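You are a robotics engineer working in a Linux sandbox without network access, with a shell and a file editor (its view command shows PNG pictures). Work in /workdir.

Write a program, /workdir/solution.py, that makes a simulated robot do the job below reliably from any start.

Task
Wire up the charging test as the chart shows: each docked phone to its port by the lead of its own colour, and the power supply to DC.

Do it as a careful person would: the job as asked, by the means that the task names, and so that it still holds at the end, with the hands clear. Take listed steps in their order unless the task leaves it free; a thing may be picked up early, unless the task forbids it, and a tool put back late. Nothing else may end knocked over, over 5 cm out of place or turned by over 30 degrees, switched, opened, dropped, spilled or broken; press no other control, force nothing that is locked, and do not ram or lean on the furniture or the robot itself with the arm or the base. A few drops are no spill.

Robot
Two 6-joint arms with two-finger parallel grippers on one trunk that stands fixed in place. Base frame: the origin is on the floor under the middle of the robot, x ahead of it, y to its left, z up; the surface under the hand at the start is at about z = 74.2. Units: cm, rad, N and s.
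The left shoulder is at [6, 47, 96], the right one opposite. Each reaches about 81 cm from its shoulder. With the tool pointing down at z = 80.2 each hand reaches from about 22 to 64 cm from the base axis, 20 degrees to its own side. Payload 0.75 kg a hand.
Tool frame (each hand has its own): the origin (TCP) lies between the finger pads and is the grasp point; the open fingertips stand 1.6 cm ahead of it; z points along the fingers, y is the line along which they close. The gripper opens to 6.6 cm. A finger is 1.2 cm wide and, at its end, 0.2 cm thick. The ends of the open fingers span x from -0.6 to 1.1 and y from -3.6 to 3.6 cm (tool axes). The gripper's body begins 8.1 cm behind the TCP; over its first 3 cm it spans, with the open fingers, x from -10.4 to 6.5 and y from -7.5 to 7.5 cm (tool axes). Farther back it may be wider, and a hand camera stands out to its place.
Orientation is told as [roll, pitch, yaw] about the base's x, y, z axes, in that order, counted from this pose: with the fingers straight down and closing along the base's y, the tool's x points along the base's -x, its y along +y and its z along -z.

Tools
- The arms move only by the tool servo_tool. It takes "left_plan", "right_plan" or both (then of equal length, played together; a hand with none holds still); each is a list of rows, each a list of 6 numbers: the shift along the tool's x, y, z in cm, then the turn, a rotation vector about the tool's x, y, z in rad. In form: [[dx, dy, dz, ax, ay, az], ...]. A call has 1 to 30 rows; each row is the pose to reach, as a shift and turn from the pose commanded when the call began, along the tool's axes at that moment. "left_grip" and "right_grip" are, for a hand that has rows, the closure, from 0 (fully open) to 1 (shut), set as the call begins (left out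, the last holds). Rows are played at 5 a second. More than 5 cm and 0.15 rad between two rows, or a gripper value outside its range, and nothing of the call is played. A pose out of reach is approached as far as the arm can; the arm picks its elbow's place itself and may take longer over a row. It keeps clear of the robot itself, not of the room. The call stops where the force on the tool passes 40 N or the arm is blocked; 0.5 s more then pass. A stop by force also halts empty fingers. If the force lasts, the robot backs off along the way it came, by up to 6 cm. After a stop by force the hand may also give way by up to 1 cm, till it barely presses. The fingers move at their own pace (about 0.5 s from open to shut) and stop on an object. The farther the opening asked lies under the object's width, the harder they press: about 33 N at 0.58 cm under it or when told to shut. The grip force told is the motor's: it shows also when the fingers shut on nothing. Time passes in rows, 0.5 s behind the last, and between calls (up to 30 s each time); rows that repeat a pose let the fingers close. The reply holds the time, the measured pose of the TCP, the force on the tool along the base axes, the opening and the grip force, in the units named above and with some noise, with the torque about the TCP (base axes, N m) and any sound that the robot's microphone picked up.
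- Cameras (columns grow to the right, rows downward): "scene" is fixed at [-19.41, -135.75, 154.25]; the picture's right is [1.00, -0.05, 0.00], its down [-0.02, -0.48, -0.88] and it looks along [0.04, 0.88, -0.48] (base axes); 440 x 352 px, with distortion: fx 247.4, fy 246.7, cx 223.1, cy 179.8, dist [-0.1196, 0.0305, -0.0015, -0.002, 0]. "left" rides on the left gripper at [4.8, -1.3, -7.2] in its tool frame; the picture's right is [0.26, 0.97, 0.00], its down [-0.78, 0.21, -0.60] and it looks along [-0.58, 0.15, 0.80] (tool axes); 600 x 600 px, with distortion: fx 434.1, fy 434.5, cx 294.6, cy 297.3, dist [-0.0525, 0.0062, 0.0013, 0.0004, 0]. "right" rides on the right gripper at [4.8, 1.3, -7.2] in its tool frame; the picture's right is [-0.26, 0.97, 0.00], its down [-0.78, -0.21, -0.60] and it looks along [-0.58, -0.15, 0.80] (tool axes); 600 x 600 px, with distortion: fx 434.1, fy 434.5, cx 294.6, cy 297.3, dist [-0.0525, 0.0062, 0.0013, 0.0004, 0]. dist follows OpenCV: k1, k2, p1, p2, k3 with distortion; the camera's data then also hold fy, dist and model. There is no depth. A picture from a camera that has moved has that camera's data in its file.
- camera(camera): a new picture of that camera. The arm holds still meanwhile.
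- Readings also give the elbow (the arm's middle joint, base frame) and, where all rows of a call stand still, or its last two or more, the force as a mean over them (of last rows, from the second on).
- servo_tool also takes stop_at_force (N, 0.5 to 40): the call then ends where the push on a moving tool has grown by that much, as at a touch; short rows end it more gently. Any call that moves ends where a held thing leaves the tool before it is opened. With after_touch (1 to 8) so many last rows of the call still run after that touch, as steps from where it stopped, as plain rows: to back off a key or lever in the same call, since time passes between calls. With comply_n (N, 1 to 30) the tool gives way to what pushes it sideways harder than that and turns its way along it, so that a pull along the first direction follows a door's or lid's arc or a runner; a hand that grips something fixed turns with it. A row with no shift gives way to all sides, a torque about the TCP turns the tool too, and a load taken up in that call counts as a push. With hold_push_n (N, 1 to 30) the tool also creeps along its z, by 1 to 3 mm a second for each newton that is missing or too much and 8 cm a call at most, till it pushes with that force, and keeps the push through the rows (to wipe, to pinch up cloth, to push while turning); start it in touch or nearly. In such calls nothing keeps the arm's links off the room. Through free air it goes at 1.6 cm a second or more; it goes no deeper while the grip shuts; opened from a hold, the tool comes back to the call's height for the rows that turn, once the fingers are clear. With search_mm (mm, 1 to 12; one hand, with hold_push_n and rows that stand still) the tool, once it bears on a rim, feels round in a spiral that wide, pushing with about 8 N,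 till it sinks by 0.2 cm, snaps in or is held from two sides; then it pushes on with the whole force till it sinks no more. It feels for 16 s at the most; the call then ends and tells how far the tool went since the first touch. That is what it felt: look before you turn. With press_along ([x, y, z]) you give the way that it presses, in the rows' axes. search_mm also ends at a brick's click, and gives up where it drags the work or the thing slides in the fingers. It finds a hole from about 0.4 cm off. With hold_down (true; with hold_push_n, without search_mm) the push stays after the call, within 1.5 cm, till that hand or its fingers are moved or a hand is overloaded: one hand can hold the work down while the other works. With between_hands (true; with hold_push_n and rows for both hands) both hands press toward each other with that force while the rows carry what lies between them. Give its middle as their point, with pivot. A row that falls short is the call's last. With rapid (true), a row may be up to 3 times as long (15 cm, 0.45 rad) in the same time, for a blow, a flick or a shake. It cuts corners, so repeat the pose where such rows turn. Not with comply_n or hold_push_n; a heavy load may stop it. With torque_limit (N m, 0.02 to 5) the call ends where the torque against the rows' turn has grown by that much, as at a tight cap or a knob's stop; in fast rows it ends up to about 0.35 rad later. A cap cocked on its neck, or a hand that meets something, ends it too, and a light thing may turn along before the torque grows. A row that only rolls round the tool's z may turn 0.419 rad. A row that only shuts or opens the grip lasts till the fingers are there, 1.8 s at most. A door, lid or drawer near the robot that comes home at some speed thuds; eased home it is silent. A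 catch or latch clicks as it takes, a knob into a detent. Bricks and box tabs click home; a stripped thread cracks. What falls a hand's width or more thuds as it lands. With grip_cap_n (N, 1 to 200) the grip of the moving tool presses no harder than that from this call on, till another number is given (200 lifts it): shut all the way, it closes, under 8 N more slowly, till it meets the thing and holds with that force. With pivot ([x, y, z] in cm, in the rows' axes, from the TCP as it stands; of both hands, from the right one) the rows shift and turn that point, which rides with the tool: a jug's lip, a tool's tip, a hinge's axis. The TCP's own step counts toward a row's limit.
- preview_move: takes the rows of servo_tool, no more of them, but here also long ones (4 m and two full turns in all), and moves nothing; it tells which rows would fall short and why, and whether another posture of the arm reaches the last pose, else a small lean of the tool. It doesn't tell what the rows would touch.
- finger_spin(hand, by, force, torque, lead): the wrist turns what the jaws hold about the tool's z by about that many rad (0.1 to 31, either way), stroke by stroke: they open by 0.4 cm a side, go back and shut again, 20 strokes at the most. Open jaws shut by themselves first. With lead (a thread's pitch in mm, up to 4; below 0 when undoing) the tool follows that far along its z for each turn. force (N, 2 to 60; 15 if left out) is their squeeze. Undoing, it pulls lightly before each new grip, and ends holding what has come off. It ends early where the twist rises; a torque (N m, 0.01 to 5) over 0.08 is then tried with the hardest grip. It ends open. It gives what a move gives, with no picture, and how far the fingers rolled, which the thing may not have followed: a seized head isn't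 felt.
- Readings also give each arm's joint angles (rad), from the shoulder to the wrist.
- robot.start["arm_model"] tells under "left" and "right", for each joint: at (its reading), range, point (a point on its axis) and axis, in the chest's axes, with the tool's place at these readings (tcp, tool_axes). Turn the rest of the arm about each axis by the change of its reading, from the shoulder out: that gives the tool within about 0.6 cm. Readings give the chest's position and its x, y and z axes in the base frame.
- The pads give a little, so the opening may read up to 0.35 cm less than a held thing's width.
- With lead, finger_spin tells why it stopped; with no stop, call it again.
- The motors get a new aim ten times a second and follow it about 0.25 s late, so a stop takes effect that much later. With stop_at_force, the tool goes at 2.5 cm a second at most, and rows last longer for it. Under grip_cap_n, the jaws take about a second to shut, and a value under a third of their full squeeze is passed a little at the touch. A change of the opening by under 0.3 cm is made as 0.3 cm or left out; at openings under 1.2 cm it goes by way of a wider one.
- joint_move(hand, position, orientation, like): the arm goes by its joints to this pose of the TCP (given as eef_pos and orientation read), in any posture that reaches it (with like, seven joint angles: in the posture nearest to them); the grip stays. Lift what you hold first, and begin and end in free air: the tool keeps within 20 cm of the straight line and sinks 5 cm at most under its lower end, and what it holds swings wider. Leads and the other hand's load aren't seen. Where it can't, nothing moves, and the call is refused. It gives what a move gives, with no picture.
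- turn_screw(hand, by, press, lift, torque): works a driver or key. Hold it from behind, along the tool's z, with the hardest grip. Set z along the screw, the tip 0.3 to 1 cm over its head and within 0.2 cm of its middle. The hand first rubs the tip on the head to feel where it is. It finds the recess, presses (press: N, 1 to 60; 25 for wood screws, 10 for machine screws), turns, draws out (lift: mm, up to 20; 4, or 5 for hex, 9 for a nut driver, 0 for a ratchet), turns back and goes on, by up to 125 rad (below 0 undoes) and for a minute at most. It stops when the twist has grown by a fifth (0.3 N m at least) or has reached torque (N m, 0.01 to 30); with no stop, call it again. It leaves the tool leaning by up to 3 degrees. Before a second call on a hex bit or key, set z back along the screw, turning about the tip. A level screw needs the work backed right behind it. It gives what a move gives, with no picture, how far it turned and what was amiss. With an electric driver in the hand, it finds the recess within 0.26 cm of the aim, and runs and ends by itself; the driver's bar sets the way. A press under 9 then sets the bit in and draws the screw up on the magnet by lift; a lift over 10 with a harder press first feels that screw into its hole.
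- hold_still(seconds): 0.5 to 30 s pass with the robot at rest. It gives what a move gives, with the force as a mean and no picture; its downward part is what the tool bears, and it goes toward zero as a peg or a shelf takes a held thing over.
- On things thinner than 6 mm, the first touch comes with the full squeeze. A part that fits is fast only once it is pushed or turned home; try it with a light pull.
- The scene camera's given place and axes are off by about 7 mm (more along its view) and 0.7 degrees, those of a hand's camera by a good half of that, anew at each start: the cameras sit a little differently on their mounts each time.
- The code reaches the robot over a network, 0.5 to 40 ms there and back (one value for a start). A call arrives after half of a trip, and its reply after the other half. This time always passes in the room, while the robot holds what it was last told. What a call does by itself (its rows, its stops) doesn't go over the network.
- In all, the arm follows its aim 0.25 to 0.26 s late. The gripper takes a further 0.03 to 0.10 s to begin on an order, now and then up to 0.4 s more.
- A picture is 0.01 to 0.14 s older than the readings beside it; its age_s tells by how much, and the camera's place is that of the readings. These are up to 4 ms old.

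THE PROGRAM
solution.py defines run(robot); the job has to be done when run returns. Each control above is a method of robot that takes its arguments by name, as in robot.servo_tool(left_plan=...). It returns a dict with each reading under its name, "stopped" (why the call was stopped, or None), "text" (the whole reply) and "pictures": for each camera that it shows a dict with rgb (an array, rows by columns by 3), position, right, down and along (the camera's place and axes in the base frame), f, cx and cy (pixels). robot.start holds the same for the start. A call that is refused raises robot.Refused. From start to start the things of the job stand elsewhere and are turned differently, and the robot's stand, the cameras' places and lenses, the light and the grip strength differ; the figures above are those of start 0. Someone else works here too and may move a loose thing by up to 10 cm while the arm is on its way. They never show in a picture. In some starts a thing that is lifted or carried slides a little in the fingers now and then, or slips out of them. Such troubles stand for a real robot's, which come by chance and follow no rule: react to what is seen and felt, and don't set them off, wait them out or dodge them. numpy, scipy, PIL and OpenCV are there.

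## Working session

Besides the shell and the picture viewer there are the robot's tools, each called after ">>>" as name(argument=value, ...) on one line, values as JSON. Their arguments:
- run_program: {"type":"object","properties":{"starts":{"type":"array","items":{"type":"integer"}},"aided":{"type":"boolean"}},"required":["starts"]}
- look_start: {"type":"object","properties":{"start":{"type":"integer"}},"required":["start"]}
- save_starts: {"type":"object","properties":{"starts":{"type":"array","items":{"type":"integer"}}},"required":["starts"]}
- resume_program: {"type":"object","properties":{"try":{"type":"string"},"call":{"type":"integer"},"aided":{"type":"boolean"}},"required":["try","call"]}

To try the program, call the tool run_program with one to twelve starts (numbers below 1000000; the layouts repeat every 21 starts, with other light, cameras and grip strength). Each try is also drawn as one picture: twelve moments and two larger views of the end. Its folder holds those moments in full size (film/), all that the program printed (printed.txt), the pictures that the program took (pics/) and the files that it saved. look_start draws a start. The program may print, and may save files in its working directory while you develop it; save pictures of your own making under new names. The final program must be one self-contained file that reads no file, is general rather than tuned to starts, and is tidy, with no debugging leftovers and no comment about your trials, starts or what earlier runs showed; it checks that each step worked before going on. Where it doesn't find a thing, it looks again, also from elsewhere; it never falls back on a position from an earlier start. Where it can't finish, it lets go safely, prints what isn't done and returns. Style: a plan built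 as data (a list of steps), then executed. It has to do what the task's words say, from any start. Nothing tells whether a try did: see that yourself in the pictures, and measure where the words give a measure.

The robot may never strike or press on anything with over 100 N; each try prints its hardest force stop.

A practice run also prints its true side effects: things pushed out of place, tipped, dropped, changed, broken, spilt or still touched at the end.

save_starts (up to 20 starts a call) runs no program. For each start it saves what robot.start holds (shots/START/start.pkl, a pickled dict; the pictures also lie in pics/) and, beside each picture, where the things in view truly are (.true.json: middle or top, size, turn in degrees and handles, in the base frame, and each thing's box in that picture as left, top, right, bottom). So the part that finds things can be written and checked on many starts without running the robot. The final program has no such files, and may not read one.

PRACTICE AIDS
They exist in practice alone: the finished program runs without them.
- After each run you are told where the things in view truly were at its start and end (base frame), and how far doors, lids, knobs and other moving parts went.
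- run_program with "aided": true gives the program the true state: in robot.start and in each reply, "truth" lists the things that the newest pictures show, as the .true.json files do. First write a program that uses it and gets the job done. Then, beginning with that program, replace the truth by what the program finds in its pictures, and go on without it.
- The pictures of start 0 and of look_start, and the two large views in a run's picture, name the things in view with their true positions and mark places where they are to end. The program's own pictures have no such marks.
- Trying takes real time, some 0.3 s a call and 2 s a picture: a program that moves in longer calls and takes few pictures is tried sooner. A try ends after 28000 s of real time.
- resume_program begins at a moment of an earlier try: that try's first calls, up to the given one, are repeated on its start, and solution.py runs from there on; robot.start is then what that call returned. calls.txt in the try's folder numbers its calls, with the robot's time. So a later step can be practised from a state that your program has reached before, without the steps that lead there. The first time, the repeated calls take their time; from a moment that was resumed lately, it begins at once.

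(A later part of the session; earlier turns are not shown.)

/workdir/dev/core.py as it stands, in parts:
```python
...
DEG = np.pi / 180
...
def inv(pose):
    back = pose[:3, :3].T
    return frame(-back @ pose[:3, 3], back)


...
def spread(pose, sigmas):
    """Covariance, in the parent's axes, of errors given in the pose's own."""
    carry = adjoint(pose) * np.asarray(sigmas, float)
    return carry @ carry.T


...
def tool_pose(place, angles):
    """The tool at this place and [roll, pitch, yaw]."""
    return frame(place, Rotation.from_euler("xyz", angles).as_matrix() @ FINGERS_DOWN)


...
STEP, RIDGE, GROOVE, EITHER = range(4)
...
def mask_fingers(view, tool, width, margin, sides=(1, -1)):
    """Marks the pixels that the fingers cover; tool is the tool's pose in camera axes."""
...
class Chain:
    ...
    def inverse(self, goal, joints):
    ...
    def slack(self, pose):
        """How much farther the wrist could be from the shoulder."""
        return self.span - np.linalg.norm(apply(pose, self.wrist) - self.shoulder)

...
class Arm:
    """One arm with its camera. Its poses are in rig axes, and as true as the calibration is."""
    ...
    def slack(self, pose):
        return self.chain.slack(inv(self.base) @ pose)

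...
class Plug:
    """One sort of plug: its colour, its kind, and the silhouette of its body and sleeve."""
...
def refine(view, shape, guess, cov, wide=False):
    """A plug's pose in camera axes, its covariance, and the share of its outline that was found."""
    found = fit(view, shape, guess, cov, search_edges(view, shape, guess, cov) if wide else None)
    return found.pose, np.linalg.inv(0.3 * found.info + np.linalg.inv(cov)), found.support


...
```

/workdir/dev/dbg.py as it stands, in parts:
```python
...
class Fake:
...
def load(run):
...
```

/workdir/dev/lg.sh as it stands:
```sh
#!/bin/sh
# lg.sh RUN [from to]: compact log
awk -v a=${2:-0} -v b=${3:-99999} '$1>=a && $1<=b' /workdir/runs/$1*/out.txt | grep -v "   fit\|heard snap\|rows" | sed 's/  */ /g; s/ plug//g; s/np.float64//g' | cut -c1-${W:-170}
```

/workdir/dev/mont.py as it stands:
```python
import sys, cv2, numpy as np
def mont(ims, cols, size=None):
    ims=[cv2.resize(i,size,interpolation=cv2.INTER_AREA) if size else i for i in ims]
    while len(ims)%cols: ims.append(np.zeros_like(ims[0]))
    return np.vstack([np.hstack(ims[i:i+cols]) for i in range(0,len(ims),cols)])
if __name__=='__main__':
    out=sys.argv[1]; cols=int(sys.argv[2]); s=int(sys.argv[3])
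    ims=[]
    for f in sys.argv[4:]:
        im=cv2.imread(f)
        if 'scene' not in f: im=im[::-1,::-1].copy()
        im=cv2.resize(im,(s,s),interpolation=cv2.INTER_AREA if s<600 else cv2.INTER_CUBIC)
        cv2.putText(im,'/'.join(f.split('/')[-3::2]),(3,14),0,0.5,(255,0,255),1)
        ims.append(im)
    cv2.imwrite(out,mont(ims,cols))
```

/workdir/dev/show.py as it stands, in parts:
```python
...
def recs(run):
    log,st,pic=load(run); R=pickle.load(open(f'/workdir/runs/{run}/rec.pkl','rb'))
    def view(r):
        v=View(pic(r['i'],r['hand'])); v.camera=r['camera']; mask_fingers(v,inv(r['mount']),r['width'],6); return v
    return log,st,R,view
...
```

```bash
cd /workdir && ls runs | tail -8; sh dev/sm.sh 023; cat dev/dbg.py dev/wrap.py; ls runs/023_start12 | head -20
```

```text
021_start2
022_start1
022_start2
022_start6
023_start1
023_start12
023_start2
023_start6
## 023_start1 430 calls
18 red.slim: [l30 -8,4,6] P15
54 red.wide: [l30 g -8,-3,-58] P17
90 blu.wide: [l36 -10,-18,-27] P15
125 blu.slim: [r12 -6,-9,-40] P15
161 gre.wide: [l10 cord-2 drag7 -16,14,-0]>-22,11,-15 [l36 -19,10,-12] P15
211 yel.slim: [l30 -12,18,8]>-12,-7,-57 [r3 -12,-7,-66] P17
264 yel.wide: [l30 -7,8,51] P15
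299 gre.slim: [l30 -17,20,82] P15 ?gre.w0.23@340
343 bla.roun: [r30 -12,-26,-22] P15
379 bla.roun: [r30 -15,-34,-68] P21 ?gre.w0.23@425
final reds0.06 redw0.01 bluw0.02 blus0.06 grew0.23 yels0.04 yelw0.13 gres0.05 blar0.02
## 023_start12 842 calls
18 yel.wide: [l30 g -14,11,-27]>-20,5,-62 [r30 -20,5,-61] P15
70 red.slim: [r30 -8,3,15]>-18,23,75 [l30 -18,23,78] P15
122 red.wide: [r30 -6,-4,-47] P15
156 blu.wide: [r30 -7,-18,-1] P15
190 blu.slim: [r30 -9,-9,-38] P15
224 gre.wide: [r10 cord-5 drag3 -18,17,26]>-22,18,49 [r36 s-0.2 g -17,19,15] ABANDON>-20,18,15 !!286:it has slid too far in the fingers [r10 cord-5 -18,18,21]>-16,14,13 [r36 s0.2 -11,13,-5] ABANDON>-13,13,-5 !!315:it has slid too far in the fingers [r30 -12,13,-4] ABANDON>-14,13,-4 !!330:it has slid too far in the fingers [r30 -14,13,-5] ABANDON>-15,13,-5 !!345:it has slid too far in the fingers [l10 cord-2 drag7 -15,13,-2] !!357:the fingers did not close on it
357 yel.slim: [l30 g -10,19,4]>-18,-1,-69 [r30 -19,-2,-93] P19
412 gre.slim: [l30 -21,25,79]>-17,32,73 [l47 -17,31,87] ABANDON>-17,29,87 !!446:it does not lie in the fingers as it should [l41 s-0.2 -17,30,86] P23-3 ?red.s0.50@488 ?red.s0.35@490 ?red.s0.32@492
503 red.slim: [l30 drag3 -1,23,9] <pop@512> P15
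540 gre.wide: !!573:it is nowhere to be seen
587 gre.wide: !!619:it is nowhere to be seen
633 gre.wide: !!665:it is nowhere to be seen
665 bla.roun: [r36 drag4 -8,-23,-3] P15
700 bla.roun: [r22 -7,-32,-41] P15
749 gre.wide: !!781:it is nowhere to be seen
795 gre.wide: !!827:it is nowhere to be seen !!842:green wide plug into port 4
final yelw0.13 reds0.11 redw0.20 bluw0.16 blus0.16 yels0.09 gres0.10 blar0.11
## 023_start2 791 calls
18 blu.slim: [l30 -10,-2,-7]>-14,-15,-53 [r30 -14,-15,-54] P15 ?blu.s0.52@70
72 red.slim: [l30 -6,2,-24] P15
108 red.wide: [l30 -10,-5,-61] P19
145 blu.wide: [r30 -12,-12,46]>-13,3,70 [l22 -12,3,84] !!178:it did not lie flat [l12 s0.2 -9,2,77] !!194:it did not lie flat !!225:it is nowhere to be seen
225 yel.slim: [l10 cord-4 drag9 -12,19,14]>-25,21,33 [l30 -21,23,39]>-19,-12,-62 [r30 -20,-12,-62] P15
292 yel.wide: [l30 -9,13,4] P15
329 gre.slim: [l30 -19,32,33] P19
367 gre.wide: [l30 -14,24,73] P17
415 blu.wide: [r20 cord-5 drag10 -11,0,88]>-11,-13,63 [r30 -8,-9,47]>-14,3,75 [l22 -14,3,84] P17 ?gre.w0.80@523
528 bla.roun: [r30 -8,-24,-12]>-9,-28,-27 [r47 -9,-28,-27] ABANDON>-11,-27,-27 STOP@562 <pop@562> !!564:the right arm was stopped on its way [r41 s-0.2 -10,-19,-14] ABANDON>-13,-18,-14 !!581:it does not lie in the fingers as it should [r10 cord-2 -11,-19,-16]>-15,-21,-27 [r47 -13,-22,-31] ABANDON>-15,-21,-31 !!616:it does not lie in the fingers as it should [r41 s-0.2 -13,-21,-32] ABANDON>-15,-20,-32 !!636:it does not lie in the fingers as it should [r10 cord-2 drag7 -14,-20,-28]>-23,-18,-35 [l41 -21,-20,-37] P19-4
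689 bla.roun: [r30 -10,-32,-55] P19
742 yel.slim: [r30 g -10,-17,-8] P12 ?blu.s0.23@789
final blus0.23 reds0.08 redw0.02 yels0.08 yelw0.15 gres0.02 grew0.16 bluw0.16 blar0.06
## 023_start6 1127 calls
21 blu.slim: [r10 cord-2 -14,-3,-10]>-17,1,7 [r30 -14,1,4] P17
72 yel.wide: [r30 -7,7,11] P12
105 red.slim: [r30 -5,-5,1]>-12,20,73 [l22 -12,20,80] P15
158 blu.wide: [r30 g -9,-4,78] P15
197 red.wide: [r30 g -7,-11,-83] P17
232 gre.wide: [l30 -20,17,-24]>-19,1,-57 [r30 -19,1,-56] P15
284 yel.slim: [l30 -9,16,10]>-16,-4,-67 [r30 -16,-3,-91] P15
336 gre.slim: [l30 -16,23,74] P15 ?yel.w0.25@377
379 bla.roun: [r36 g -14,-26,22] !!390:the fingers did not close on it [r0 cord-3 -14,-26,22] STOP@395 !!397:the right arm was stopped on its way [r36 s-0.2 g -14,-26,21] !!408:the fingers did not close on it [r36 s0.9 g -14,-26,21] !!419:the fingers did not close on it
419 bla.roun: [r10 cord-2 -10,-35,21] STOP@425 !!427:the right arm was stopped on its way [r36 s0.2 g -10,-35,22] !!438:the fingers did not close on it [r36 s-0.2 g -10,-35,19] !!449:the fingers did not close on it [r36 s0.9 g -10,-36,18] !!460:the fingers did not close on it
512 blu.slim: !!537:it is nowhere to be seen
537 yel.wide: !!570:it is nowhere to be seen
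570 blu.wide: !!601:it is nowhere to be seen
601 red.wide: !!632:it is nowhere to be seen
632 gre.wide: !!661:it is nowhere to be seen
661 yel.slim: !!687:it is nowhere to be seen
687 bla.roun: !!729:it is nowhere to be seen
729 bla.roun: !!771:it is nowhere to be seen
822 blu.slim: !!847:it is nowhere to be seen
847 yel.wide: !!880:it is nowhere to be seen
880 blu.wide: !!911:it is nowhere to be seen
911 red.wide: !!942:it is nowhere to be seen
942 gre.wide: !!971:it is nowhere to be seen
971 yel.slim: !!997:it is nowhere to be seen
997 bla.roun: !!1044:it is nowhere to be seen
1044 bla.roun: !!1074:it is nowhere to be seen !!1127:blue slim plug into the blue phone !!1127:yellow wide plug into port 1 !!1127:blue wide plug into port 3 !!1127:red wide plug into port 2 !!1127:green wide plug into port 4 !!1127:yellow slim plug into the yellow phone !!1127:black round plug into port DC !!1127:black round plug into the supply
final blus0.04 yelw0.25 reds0.04 bluw0.13 redw0.14 grew0.02 yels0.02 gres0.05
import sys; sys.path.insert(0,'/workdir/dev')
import pickle, json, glob, time
from core import *
from mont import mont
np.set_printoptions(precision=2,suppress=True,linewidth=200)
class Fake:
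    class Refused(Exception): pass
    def __init__(s,st): s.start=st
def bgr(view,gam=.7,k=1):
    im=(255*(np.clip(view.rgb[...,::-1],0,255)/255.)**gam).astype(np.uint8)
    return cv2.resize(im,None,fx=k,fy=k,interpolation=cv2.INTER_CUBIC) if k!=1 else im
def draw(view,shape,pose,im=None,k=1,col=(0,255,0),mask=True):
    if im is None:
        im=bgr(view,k=k)
        if mask: im[cv2.resize(view.clear,None,fx=k,fy=k)<.5,0]+=30
    P,n,_=shape.outline(view,pose); uv=view.pixels(P)
    for u,m in zip(uv,n):
        t=np.array([-m[1],m[0]])*1.5; a=((u-t+.5)*k-.5)*16; b=((u+t+.5)*k-.5)*16
        cv2.line(im,tuple(a.astype(int)),tuple(b.astype(int)),col,1,cv2.LINE_AA,4)
    return im
def label(im,t,y=14): cv2.putText(im,str(t),(3,y),0,.5,(255,0,255),1,cv2.LINE_AA); return im
def picture(run,i,hand,log):
    f=f'{run}/pics/{i:03d}_{hand}.png'
    return {**log[i][2]['pictures'][hand],'rgb':cv2.imread(f)[...,::-1]}
def load(run):
    run='/workdir/runs/'+run; log=pickle.load(open(run+'/log.pkl','rb'))
    files={h:sorted(glob.glob(f'{run}/pics/*_{h}.png'),key=lambda f:int(f.split('/')[-1].split('_')[0])) for h in HANDS}; n={h:0 for h in HANDS}; pics={}
    for i,(name,k,o) in enumerate(log):
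        for h in o['pictures']:
            if h in HANDS: pics[i,h]=files[h][n[h]]; n[h]+=1
    def pic(i,h): return {**log[i][2]['pictures'][h],'rgb':cv2.imread(pics[i,h])[...,::-1]}
    st={**log[0][2],'pictures':{h:pic(0,h) for h in HANDS if (0,h) in pics}}
    return log,st,pic
def restore(run):
    log,st,pic=load(run); state,rec=pickle.load(open(f'/workdir/runs/{run}/rec.pkl','rb'))
    arms={h:Arm(Fake(st),h) for h in HANDS}; c=Calibration(list(arms.values())); c.state=state
    for a in arms.values(): a.errors=state[c.columns(a)]
    def view(r):
        a=arms[r['hand']]; a.joints=r['joints']; a.width=r['width']; return a,a.view(pic(r['i'],r['hand']))
    return c,rec,view
import pickle, time
class Logged:
    def __init__(s,robot):
        s._r=robot; s.start=robot.start; s.Refused=robot.Refused; s.log=[('start',{},s.strip(robot.start))]; s.truth={}; s.note(robot.start)
    def strip(s,o): return {**o,'pictures':{h:{k:v for k,v in p.items() if k!='rgb'} for h,p in o.get('pictures',{}).items()}}
    def note(s,o):
        t=o.get('truth')
        if t: s.last_truth=t
    def __getattr__(s,name):
        f=getattr(s._r,name)
        def call(**k):
            o=f(**k); s.log.append((name,k,s.strip(o))); s.note(o); return o
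        return call
    def save(s): pickle.dump(s.log,open('log.pkl','wb'))
calls.txt
film
film.png
log.pkl
out.txt
pics
printed.txt
rec.pkl
solution.py
```

```bash
cd /workdir/dev && cat > t19.py <<'E'
from dbg import *
log,st,pic=load('023_start6')
for i in range(379,400):
    n,k,o=log[i]
    print(i,n,len(k.get('right_plan',[])),np.array(o['right_joint angles']),np.array(o['right_eef_pos']),np.array(o['right_orientation']),o['stopped'])
    ex=[l[:250] for l in o['text'].split('\n') if not l.startswith(('left','right','t:','chest'))]
    if ex: print('     ',ex)
print(log[385][2].keys())
print(np.array(st['arm_model']['right']['range']))
E
python3 t19.py; python3 show.py 023_start2 4 400 545-560 578-580 614-615 634-635
```

```text
[546, 548, 550, 555, 557, 560]Traceback (most recent call last):
  File "/workdir/dev/t19.py", line 5, in <module>
    print(i,n,len(k.get('right_plan',[])),np.array(o['right_joint angles']),np.array(o['right_eef_pos']),np.array(o['right_orientation']),o['stopped'])
                                                   ~^^^^^^^^^^^^^^^^^^^^^^
KeyError: 'right_joint angles'
```

```bash
cd /workdir/dev && sed -i "s/^    n,k,o=log\[i\]/    n,k,o=log[i]\n    if 'right_joint angles' not in o: continue/" t19.py && python3 t19.py; W=220 sh lg.sh 023_start2 540 566;  awk '$1>=545 && $1<=636' ../runs/023_start2/out.txt | grep fit | cut -c1-150
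```

```text
380 servo_tool 6 [0.32 0.06 0.   2.12 0.01 0.95 0.42] [ 36.98 -36.65  88.54] [ 0.01 -0.01 -0.11] None
382 servo_tool 10 [ 0.36 -0.02  0.    2.52 -0.7   0.09  0.83] [ 38.29 -35.96  85.23] [ 0.03 -0.57  0.21] None
384 servo_tool 3 [ 0.35  0.02  0.    2.53 -0.96  0.04  1.08] [ 38.3  -35.96  84.29] [ 0.04 -0.57  0.21] None
386 servo_tool 17 [ 0.35  0.17  0.    2.65 -2.04 -0.78  2.25] [ 19.5  -28.77  80.54] [0.67 0.14 0.29] None
387 servo_tool 4 [ 0.35  0.24  0.    2.64 -1.99 -0.76  2.18] [ 19.38 -28.73  79.23] [0.68 0.15 0.3 ] None
388 servo_tool 4 [ 0.35  0.24  0.    2.64 -2.   -0.76  2.19] [ 19.43 -28.77  79.23] [0.67 0.16 0.3 ] None
389 servo_tool 4 [ 0.35  0.24  0.    2.64 -2.   -0.76  2.19] [ 19.45 -28.75  79.23] [0.68 0.15 0.3 ] None
390 servo_tool 14 [ 0.35  0.18  0.    2.65 -2.05 -0.79  2.27] [ 19.24 -28.82  80.47] [0.67 0.16 0.3 ] None
391 servo_tool 9 [ 0.35  0.09  0.    2.45 -2.66 -0.64  3.05] [ 28.52 -32.82  81.4 ] [0.28 0.07 0.05] None
393 servo_tool 3 [ 0.33  0.08  0.    2.44 -2.67 -0.68  3.06] [ 28.58 -33.19  82.01] [0.28 0.08 0.05] None
395 servo_tool 8 [ 0.4   0.29  0.    2.47 -2.4  -0.44  2.44] [ 28.09 -31.51  76.11] [ 0.29 -0.05  0.41] stopped in row 6 (right hand): the force on the tool passed its limit at 71 N (the readings are from after the stop); the commanded pose is now the measured one
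      ['stops so far: 1, the hardest at 71 N', 'stopped in row 6 (right hand): the force on the tool passed its limit at 71 N (the readings are from after the stop); the commanded pose is now the measured one']
396 servo_tool 4 [ 0.41  0.28  0.    2.47 -2.41 -0.44  2.45] [ 27.98 -31.27  76.23] [ 0.29 -0.05  0.41] None
      ['stops so far: 1, the hardest at 71 N']
397 servo_tool 8 [ 0.37 -0.01  0.    2.45 -2.7  -0.73  2.75] [ 27.77 -32.51  84.03] [ 0.29 -0.04  0.42] None
      ['stops so far: 1, the hardest at 71 N']
398 servo_tool 8 [ 0.34 -0.07  0.    2.35 -2.87 -0.83  3.06] [ 30.72 -34.03  87.14] [ 0.2  -0.03  0.25] None
      ['stops so far: 1, the hardest at 71 N']
dict_keys(['stopped', 'text', 'taken', 'pictures'])
[[-3.05  3.05]
 [-1.82  1.22]
 [ 0.    0.  ]
 [ 0.03  3.11]
 [-3.05  3.05]
 [-1.83  2.2 ]
 [-3.05  3.05]]
 540 gripped 1.1 [-0.05 0.01 0.07 -2.36 0.69 0.13]
 540 lower [ -9.18 -27.91 1.9 ] [ 0. -30. -27.05] 1.1
 546 seen black round -9.1 -27.8 -27 (0.88) black round -10.2 -32.7 -12 (0.71) black round 1.1 -28.6 180 (0.35)
 546 pick right tilt 47 spot [0.6 0. ] gap 0.7 drag 0.0 [ -9.1 -27.84 0.49 0.38 0.2 -27.34]
 554 gripped 1.1 [-0.04 -0.05 0.05 -0.86 0.02 0.3 ]
 560 ABANDON 1.1
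 561 lower [-10.93 -26.89 1.82] [ 0. -47. -27.35] 1.1
 562 STOP stopped in row 11 (right hand): the force on the tool passed its limit at 40 N (the readings are fro
 562 heard pop
 564 !! black round into port DC: the right arm was stopped on its way
 566 seen black round -9.9 -19.1 -14 (0.86) black round -9.9 -32.2 -38 (0.73) black round 0.9 -28.6 179 (0.36)
 566 pick right tilt 41 spot [-0.2 -0. ] gap 0.7 drag 0.0 [ -9.89 -19.13 0.62 -3.88 3.05 -13.51]
 548    fit black round plug wide 0.72 moved [ 0.05 -0.13  0.04 -1.82 -0.22 -0.84] 
 550    fit black round plug wide 0.62 moved [-0.09  0.07  0.09  0.95 -0.15  0.86] 
 550    fit black round plug wide 0.6 moved [-0.07  0.05  0.08  0.22 -0.04  0.59] 
 555    fit black round plug  0.74 moved [-0.04  0.01  0.03 -0.28 -0.61  0.05] 
 557    fit black round plug  0.51 moved [ 0.05  0.02 -0.1   0.32  1.74  0.39] 
 557    fit black round plug wide 0.58 moved [-0.    0.19  0.54 -0.42 -8.48  3.35] 
 560    fit black round plug  0.38 moved [-0.01  0.07 -0.14 -0.72  2.08  1.01] 
 560    fit black round plug wide 0.44 moved [-0.02  0.01 -0.37 -0.58  5.63 -0.1 ] 
 568    fit black round plug wide 0.75 moved [-0.06 -0.1   0.07  1.86 -1.14 -1.97] 
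 570    fit black round plug wide 0.74 moved [ 0.02 -0.02  0.04 -0.85 -0.88 -0.25] 
 575    fit black round plug  0.5 moved [-0.02  0.05  0.19 -0.26 -3.64  0.4 ] 
 575    fit black round plug wide 0.32 moved [-1.58  0.07 -0.84  0.65 20.71  4.21] 
 577    fit black round plug  0.29 moved [-0.   -0.02 -0.12  0.06  2.3  -0.29] 
 577    fit black round plug wide 0.35 moved [ -0.01   0.09   1.38  -0.78 -17.92   1.37] 
 599    fit black round plug wide 0.75 moved [ 0.02 -0.12  0.1  -0.55 -0.96 -0.86] 
 601    fit black round plug wide 0.64 moved [-0.07  0.01  0.05 -0.76  0.26  0.22] 
 601    fit black round plug wide 0.65 moved [-0.09  0.01  0.05 -1.72  0.64 -0.04] 
 606    fit black round plug  0.74 moved [-0.06  0.03  0.06 -0.16 -1.3   0.3 ] 
 608    fit black round plug  0.51 moved [-0.02 -0.05  0.09 -0.08 -0.99 -0.81] 
 608    fit black round plug wide 0.56 moved [ -0.16   0.11   0.92  -0.88 -14.55   1.88] 
 611    fit black round plug  0.38 moved [ 0.01 -0.03  0.04 -1.41 -1.39 -0.66] 
 611    fit black round plug wide 0.32 moved [-0.14  0.31  0.57 -3.14 -8.38  4.55] 
 620    fit black round plug wide 0.74 moved [ 0.03 -0.11  0.04 -0.35 -0.29 -0.9 ] 
 622    fit black round plug wide 0.7 moved [-0.01 -0.03  0.03 -1.41  0.27 -0.2 ] 
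 627    fit black round plug  0.71 moved [-0.1   0.04  0.03 -0.39 -0.46  0.43] 
 629    fit black round plug  0.53 moved [ 0.04  0.03 -0.05 -0.04  0.91  0.6 ] 
 629    fit black round plug wide 0.57 moved [ -0.74   0.13   1.54   0.01 -21.82   3.14] 
 632    fit black round plug  0.2 moved [-0.2   0.05 -0.09  0.47  4.73 -1.08] 
 632    fit black round plug wide 0.31 moved [ 0.07  0.19  0.32 -1.64 -7.87  1.67] 
```

```bash
cd /workdir/dev && RAW=1 CROP=150,180,450,480 python3 show.py 023_start2 4 400 555-560 575-577 606-611 627-632 && cp z.png z1.png && RAW=1 CROP=150,180,450,480 python3 show.py 023_start12 4 400 435-445 455-470 && python3 -c "
import cv2,numpy as np
a=cv2.imread('z1.png');b=cv2.imread('z.png');cv2.imwrite('z.png',np.vstack([a,b])[:2000])"
```

```text
[555, 557, 560, 575, 577, 606, 608, 611, 627, 629, 632]
[435, 440, 442, 457, 459, 462]
```

View /workdir/dev/z.png

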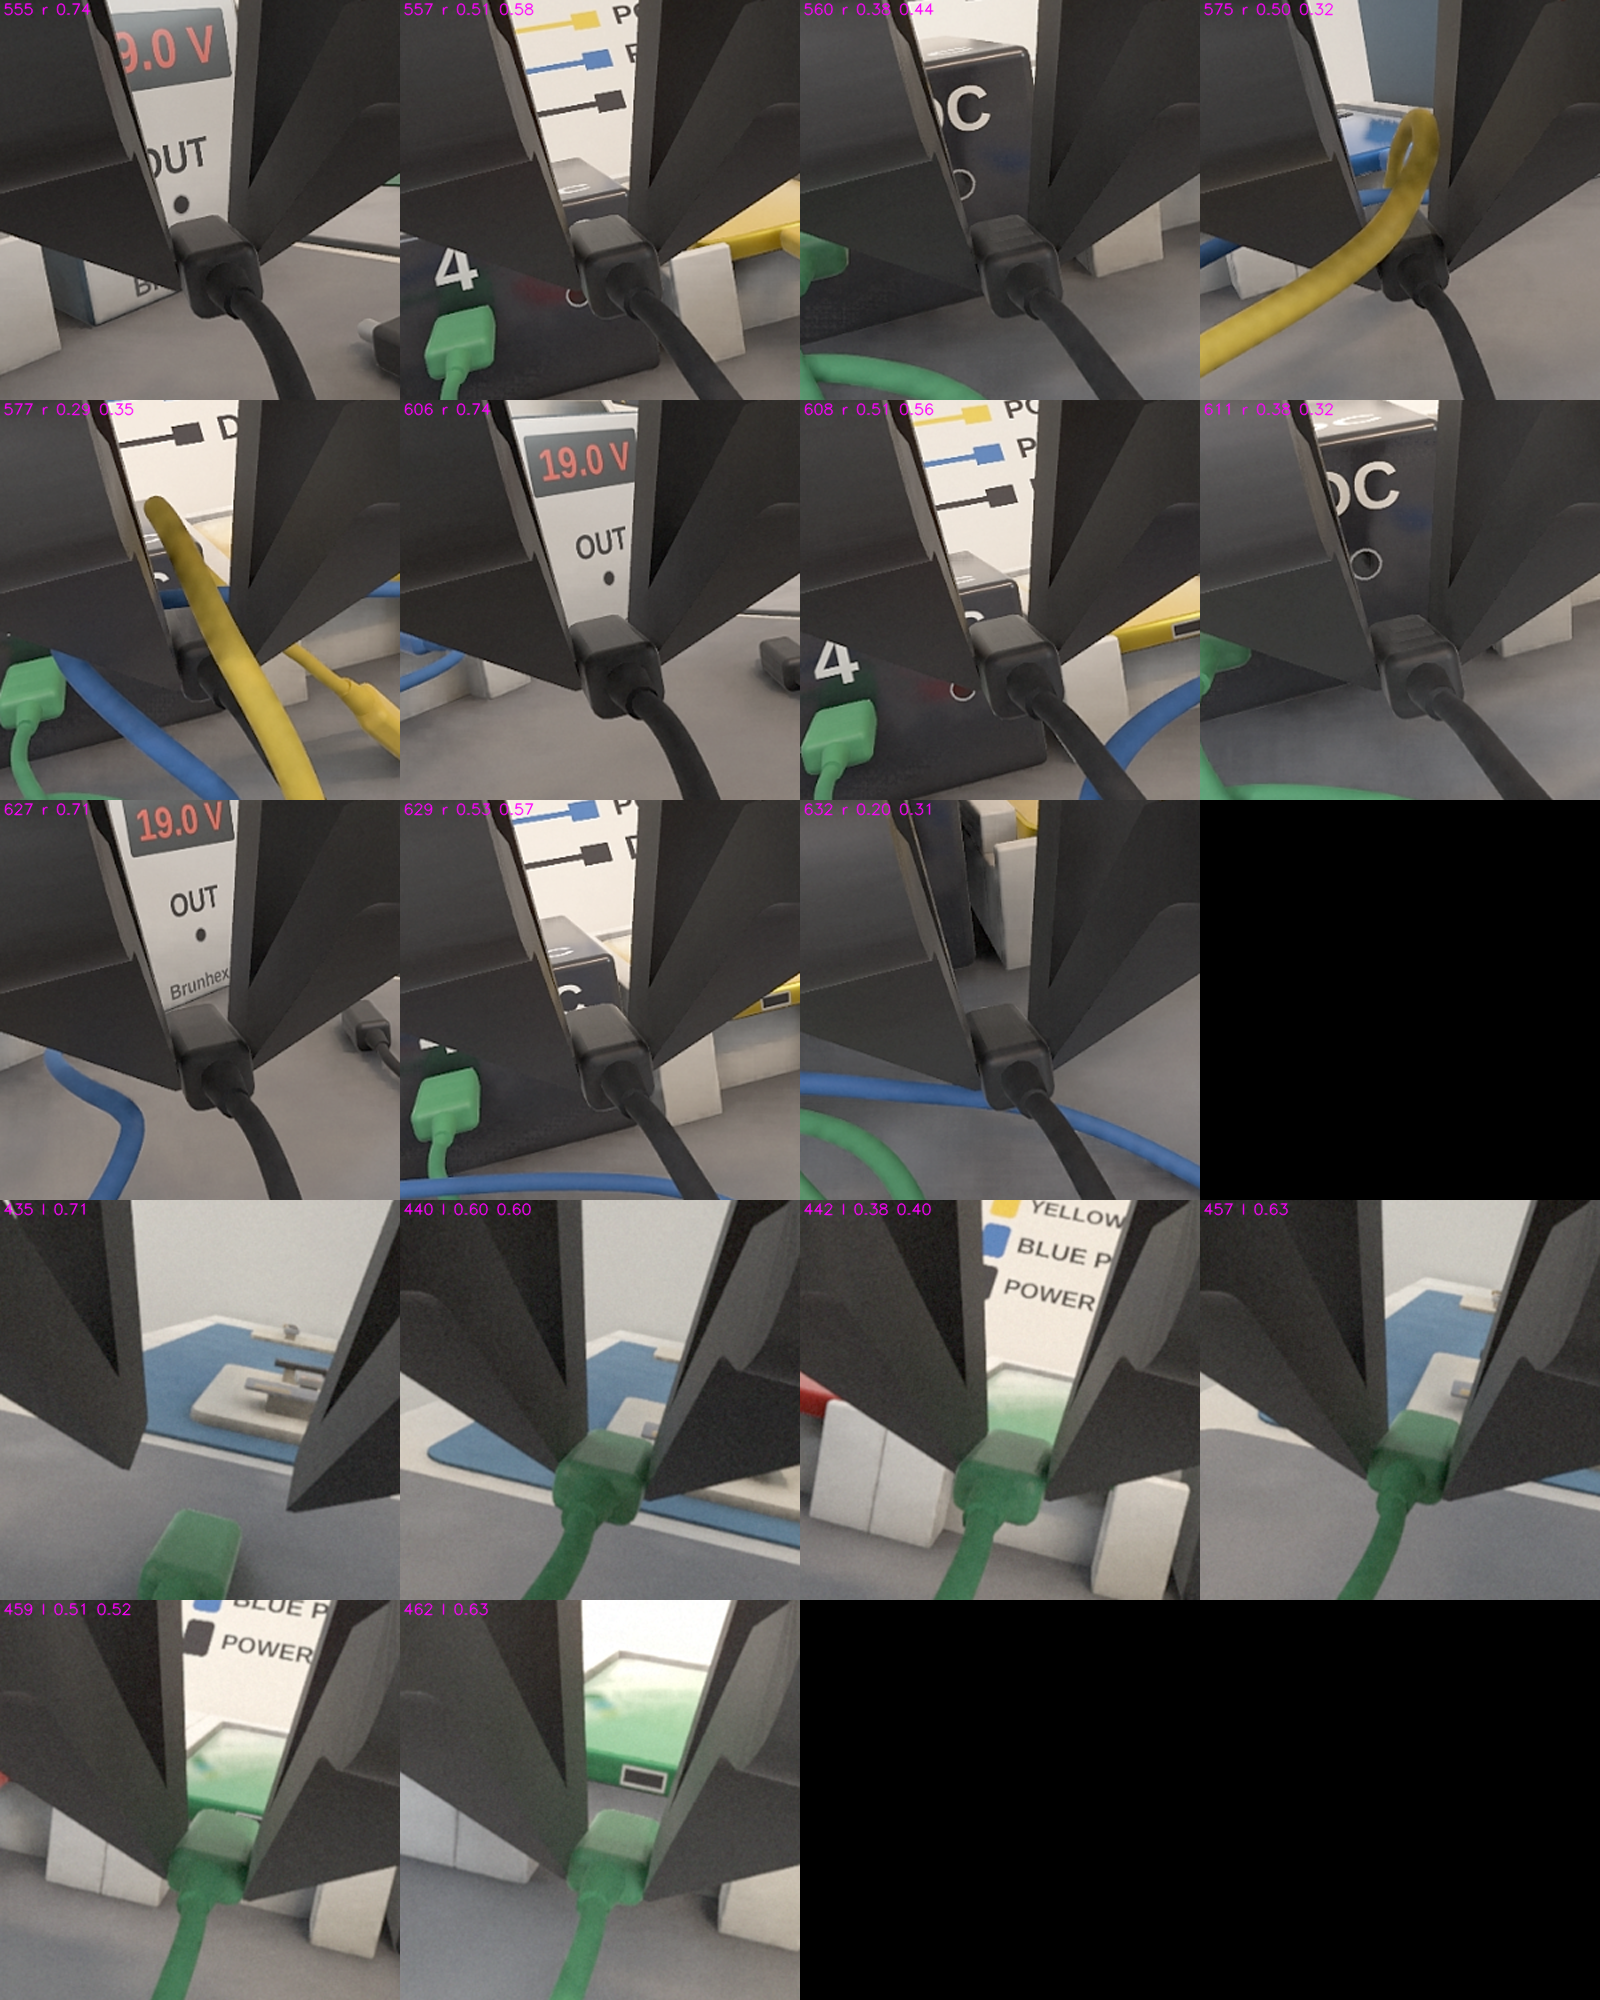

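```bash
cd /workdir/dev && cat > t19.py <<'E'
from dbg import *
log,st,pic=load('023_start6')
a=Arm(Fake(st),'right'); c=a.chain
print(c.zero,'\n',c.points,'\n',c.axes,'\n',c.tool,c.wrist,c.span,np.linalg.norm(np.diff(c.points[[1,2,4]],axis=0),axis=1))
for tilt in (0,12,22,30,36,47):
  for z in (76,86):
    out=[]
    for x in range(24,80,5):
        p=tool_pose((x,-47,z),(0,-tilt*DEG,0))
        q=c.inverse(p,np.array([0,.5,1.2,0,1,0]))
        out.append('%5.2f/%5.2f'%(q[4],q[1]) if c.slack(p)>0 else '   -   ')
    print(tilt,z,*out)
for z in (70,75,78,82):
  for tilt in (22,30,41):
    xs=np.arange(60,95,.1); r=[]
    for x in xs:
        p=tool_pose((x,-47,z),(0,-tilt*DEG,0))
        if c.slack(p)<0.05: break
        q=c.inverse(p,np.array([0,.5,1.2,0,1,0]))
        if q[1]>1.18: break
    print(z,tilt,round(x,1),round(c.slack(p),2),q)
E
python3 t19.py; cat t16.py
```

```text
[ 0.4  -0.04  1.79  0.    1.41  0.4 ] 
 [[  5.99 -47.    91.21]
 [  5.99 -47.    96.01]
 [ 10.49 -45.08 126.2 ]
 [ 28.6  -37.38 122.64]
 [ 37.65 -33.52 120.86]
 [ 37.51 -33.57 110.38]] 
 [[ 0.    0.    1.  ]
 [-0.39  0.92  0.  ]
 [-0.39  0.92  0.  ]
 [ 0.91  0.39 -0.18]
 [-0.39  0.92  0.  ]
 [-0.01 -0.   -1.  ]] 
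 [[ -1.    -0.    -0.01  37.38]
 [ -0.     1.    -0.   -33.61]
 [  0.01  -0.    -1.   100.88]
 [  0.     0.     0.     1.  ]] [ -0.01   0.   -19.98] 60.58077329714536 [30.58 30.  ]
0 76  0.27/ 0.14  0.37/ 0.22  0.46/ 0.30  0.56/ 0.40  0.67/ 0.50  0.78/ 0.60  0.91/ 0.73  1.06/ 0.88  1.28/ 1.09    -       -       -   
0 86  0.83/-0.33  0.81/-0.16  0.84/-0.01  0.89/ 0.13  0.95/ 0.26  1.04/ 0.40  1.14/ 0.55  1.28/ 0.72  1.50/ 0.97    -       -       -   
12 76 -0.05/ 0.11  0.05/ 0.17  0.15/ 0.25  0.25/ 0.33  0.36/ 0.43  0.46/ 0.52  0.58/ 0.63  0.71/ 0.76  0.87/ 0.91  1.11/ 1.15    -       -   
12 86  0.64/-0.48  0.59/-0.28  0.59/-0.12  0.62/ 0.03  0.67/ 0.16  0.74/ 0.30  0.83/ 0.43  0.94/ 0.58  1.09/ 0.76  1.34/ 1.04    -       -   
22 76 -0.40/ 0.17 -0.25/ 0.20 -0.14/ 0.25 -0.03/ 0.32  0.08/ 0.40  0.19/ 0.49  0.30/ 0.58  0.43/ 0.70  0.57/ 0.83  0.75/ 1.00  1.13/ 1.37    -   
22 86  0.48/-0.61  0.38/-0.37  0.36/-0.19  0.38/-0.04  0.42/ 0.10  0.49/ 0.23  0.57/ 0.36  0.66/ 0.50  0.79/ 0.65  0.95/ 0.84    -       -   
30 76 -0.78/ 0.34 -0.55/ 0.27 -0.40/ 0.29 -0.27/ 0.34 -0.15/ 0.40 -0.04/ 0.48  0.07/ 0.57  0.20/ 0.67  0.33/ 0.78  0.49/ 0.93  0.71/ 1.14    -   
30 86  0.34/-0.70  0.20/-0.42  0.16/-0.23  0.17/-0.07  0.21/ 0.07  0.27/ 0.19  0.35/ 0.32  0.44/ 0.45  0.55/ 0.59  0.69/ 0.76  0.91/ 0.99    -   
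36 76 -1.13/ 0.55 -0.81/ 0.38 -0.61/ 0.35 -0.47/ 0.37 -0.34/ 0.42 -0.22/ 0.49 -0.10/ 0.57  0.02/ 0.66  0.15/ 0.77  0.31/ 0.90  0.50/ 1.07    -   
36 86  0.23/-0.76  0.04/-0.44 -0.01/-0.23  0.00/-0.08  0.04/ 0.05  0.11/ 0.18  0.18/ 0.30  0.27/ 0.43  0.38/ 0.56  0.51/ 0.71  0.68/ 0.91    -   
47 76 -1.86/ 1.08 -1.35/ 0.68 -1.05/ 0.53 -0.85/ 0.49 -0.70/ 0.50 -0.56/ 0.54 -0.43/ 0.60 -0.30/ 0.68 -0.16/ 0.77 -0.02/ 0.88  0.15/ 1.02  0.39/ 1.24
47 86 -0.04/-0.81 -0.32/-0.39 -0.37/-0.19 -0.34/-0.05 -0.29/ 0.07 -0.22/ 0.19 -0.14/ 0.30 -0.05/ 0.41  0.06/ 0.53  0.18/ 0.67  0.33/ 0.82  0.55/ 1.05
70 22 70.4 3.16 [ 0.    1.18  0.84  0.    0.73 -0.  ]
70 30 72.2 3.69 [ 0.    1.18  0.9   0.    0.54 -0.  ]
70 41 74.0 4.6 [ 0.    1.18  0.98  0.    0.26 -0.  ]
75 22 72.3 1.7 [ 0.    1.18  0.67  0.    0.91 -0.  ]
75 30 74.4 2.04 [ 0.    1.18  0.72  0.    0.72 -0.  ]
75 41 76.7 2.67 [ 0.    1.18  0.79  0.    0.45 -0.  ]
78 22 73.0 1.05 [ 0.    1.18  0.57  0.    1.01 -0.  ]
78 30 75.3 1.25 [ 0.    1.19  0.6   0.    0.83 -0.  ]
78 41 77.8 1.8 [ 0.    1.18  0.68  0.    0.56 -0.  ]
82 22 73.5 0.38 [ 0.    1.19  0.42  0.    1.15 -0.  ]
82 30 75.9 0.56 [ 0.    1.18  0.47  0.    0.97 -0.  ]
82 41 78.8 0.86 [ 0.    1.19  0.53  0.    0.7  -0.  ]
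from dbg import *
import core as C
L=pickle.load(open('layouts.pkl','rb'))
ph=dict(red=23.5,green=14.5,yellow=-14.5,blue=-23.5); ch=dict(red='2',green='4',yellow='1',blue='3')
for s,(state,P) in L.items():
    st=pickle.load(open(f'/workdir/shots/{s}/start.pkl','rb')); b=Bench(Fake(st)); b.calibration.state[:4]=state
    for a in b.arms: a.base=inv(b.calibration.rig)
    for c,k,T in P:
        plug=[p for p in PLUGS[c] if p.name==k][0]; b.sightings.append(Sighting(plug,lying(plug,T[:3,3],heading(T)),1))
    t=time.time(); plan=make_plan(b,ph,ch); t=time.time()-t; out=[]
    for step in plan:
        S=b.recall(step); n=step.plug.colour[0]+step.plug.name[0] if step.stage==1 else step.name[-2:]
        if S is None: out.append(n+'?'); continue
        r=choose_grasp(b.arms,S,step.seat,b.boxes)
        if r is None: out.append(n+'NONE'); continue
        g,d=r
        if not d:
            try: R,c=resting_places(b.arms,g,step.seat,S.level,[o.socket[:3,3] for o in b.home if o.plug.colour==step.plug.colour]); n+='(%s %.0f c%.1f)'%(g.arm.name[0],np.linalg.norm((R[0]-S.level)[:3,3]),c[0])
            except Trouble as e: n+='(HOPELESS)'
        elif g.tilt<.3: n+='/%.0f'%(g.tilt/DEG)
        out.append(n); b.home.append(step); b.forget(S)
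    print(s,'%.1fs'%t,*out)
```

```bash
cd /workdir/dev && cp -r src src_023 && cat > t20.py <<'E'
from show import *
import core as C
class Either(Plug):
    def outline(s,v,p):
        a,b,c=Plug.outline(s,v,p); return a,b,c*0+EITHER
for run in ['023_start1','023_start2','023_start12','021_start0','021_start1','021_start2']:
    log,st,R,view=recs(run)
    for r in R:
        if r['width']<2 and r['fits'] and r['fits'][0][0]=='black' and r['width']<1.3:
            c,k,g,p,sup=r['fits'][0]; v=view(r); mask_fingers(v,inv(r['mount']),r['width'],2)
            cov=spread(g,[.06,.03,.06,.02,.05,.02])
            a=refine(v,Plug(c,k),g,cov); b=refine(v,Either(c,k),g,cov); n=Plug(c,k).nose
            print(run,r['i'],'%.2f %.2f'%(a[2],b[2]),(inv(g@n)@a[0]@n)[:3,3],(inv(g@n)@b[0]@n)[:3,3])
E
python3 t20.py
```

```text
023_start1 354 0.74 0.74 [-0.04 -0.02  0.07] [-0.04 -0.02  0.07]
023_start1 356 0.68 0.70 [ 0.02 -0.   -0.04] [-0.   -0.03  0.01]
023_start1 359 0.68 0.72 [ 0.01 -0.   -0.02] [ 0.  -0.   0.1]
023_start1 390 0.74 0.74 [-0.06 -0.02  0.1 ] [-0.06 -0.02  0.1 ]
023_start1 392 0.75 0.75 [ 0.03 -0.03 -0.01] [ 0.03 -0.03 -0.01]
023_start1 395 0.74 0.75 [ 0.03  0.   -0.01] [ 0.02  0.   -0.01]
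023_start2 555 0.74 0.74 [-0.02  0.01  0.03] [-0.02  0.01  0.03]
023_start2 557 0.53 0.75 [ 0.02  0.03 -0.1 ] [ 0.02 -0.02  0.01]
023_start2 560 0.38 0.45 [-0.02  0.03 -0.2 ] [-0.03  0.04 -0.16]
023_start2 575 0.49 0.51 [-0.02  0.05  0.18] [-0.02  0.03  0.19]
023_start2 577 0.29 0.44 [-0.01 -0.02 -0.12] [-0.07  0.06 -0.3 ]
023_start2 606 0.74 0.74 [-0.03  0.04  0.06] [-0.03  0.04  0.06]
023_start2 608 0.52 0.75 [-0.01 -0.06  0.09] [ 0.01 -0.02 -0.01]
023_start2 611 0.38 0.38 [ 0.   -0.02  0.05] [ 0.   -0.02  0.04]
023_start2 627 0.71 0.71 [-0.04  0.03  0.02] [-0.04  0.03  0.02]
023_start2 629 0.54 0.74 [ 0.02  0.04 -0.05] [-0.01 -0.05  0.02]
023_start2 632 0.26 0.37 [ 0.05  0.06 -0.05] [0.05 0.1  0.11]
023_start2 663 0.74 0.74 [-0.03 -0.02  0.12] [-0.03 -0.02  0.12]
023_start2 665 0.52 0.72 [ 0.04 -0.01 -0.1 ] [0.02 0.02 0.02]
023_start2 668 0.52 0.68 [0.04 0.   0.02] [0.02 0.02 0.08]
023_start2 701 0.74 0.74 [-0.04  0.01  0.05] [-0.04  0.01  0.05]
023_start2 703 0.74 0.74 [ 0.02 -0.03 -0.  ] [ 0.02 -0.03 -0.  ]
023_start2 706 0.74 0.74 [ 0.02 -0.   -0.01] [ 0.02 -0.   -0.01]
023_start12 677 0.65 0.70 [-0.01 -0.12  0.08] [-0.01 -0.08  0.08]
023_start12 679 0.57 0.66 [ 0.03 -0.05 -0.04] [0.02 0.02 0.05]
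023_start12 682 0.60 0.65 [ 0.02 -0.02 -0.03] [0.02 0.01 0.12]
023_start12 711 0.71 0.71 [-0.05 -0.18  0.1 ] [-0.05 -0.18  0.1 ]
023_start12 713 0.71 0.71 [ 0.02 -0.01 -0.01] [ 0.02 -0.01 -0.01]
023_start12 716 0.72 0.72 [ 0.01  0.   -0.  ] [ 0.01  0.   -0.  ]
021_start0 511 0.74 0.74 [-0.02 -0.    0.09] [-0.02 -0.    0.09]
021_start0 513 0.71 0.72 [ 0.03 -0.02 -0.05] [ 0.01 -0.07 -0.03]
021_start0 516 0.68 0.70 [ 0.02 -0.01 -0.02] [ 0.01 -0.02  0.11]
021_start0 549 0.74 0.74 [-0.02 -0.02  0.09] [-0.02 -0.02  0.09]
021_start0 551 0.74 0.74 [ 0.03 -0.01 -0.01] [ 0.03 -0.01 -0.01]
021_start0 554 0.74 0.74 [ 0.01  0.01 -0.01] [ 0.01  0.01 -0.01]
021_start1 569 0.74 0.74 [-0.05 -0.01  0.04] [-0.05 -0.01  0.04]
021_start1 571 0.71 0.73 [ 0.02  0.   -0.03] [-0.   -0.04 -0.  ]
021_start1 574 0.69 0.72 [ 0.01 -0.   -0.03] [ 0.   -0.01  0.1 ]
021_start1 605 0.74 0.74 [-0.05 -0.01  0.07] [-0.05 -0.01  0.07]
021_start1 607 0.74 0.74 [ 0.05 -0.02 -0.01] [ 0.05 -0.02 -0.01]
021_start1 610 0.75 0.75 [ 0.02  0.01 -0.01] [ 0.02  0.01 -0.01]
021_start2 704 0.73 0.73 [-0.03 -0.04  0.05] [-0.03 -0.04  0.05]
021_start2 706 0.54 0.73 [ 0.03 -0.01 -0.1 ] [0.02 0.05 0.03]
021_start2 709 0.52 0.68 [ 0.04 -0.    0.03] [0.01 0.06 0.08]
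021_start2 742 0.75 0.75 [-0.02  0.01  0.11] [-0.02  0.01  0.11]
021_start2 744 0.75 0.75 [ 0.   -0.02 -0.  ] [ 0.   -0.02 -0.  ]
021_start2 747 0.76 0.76 [ 0.01  0.   -0.01] [ 0.01  0.   -0.01]
```

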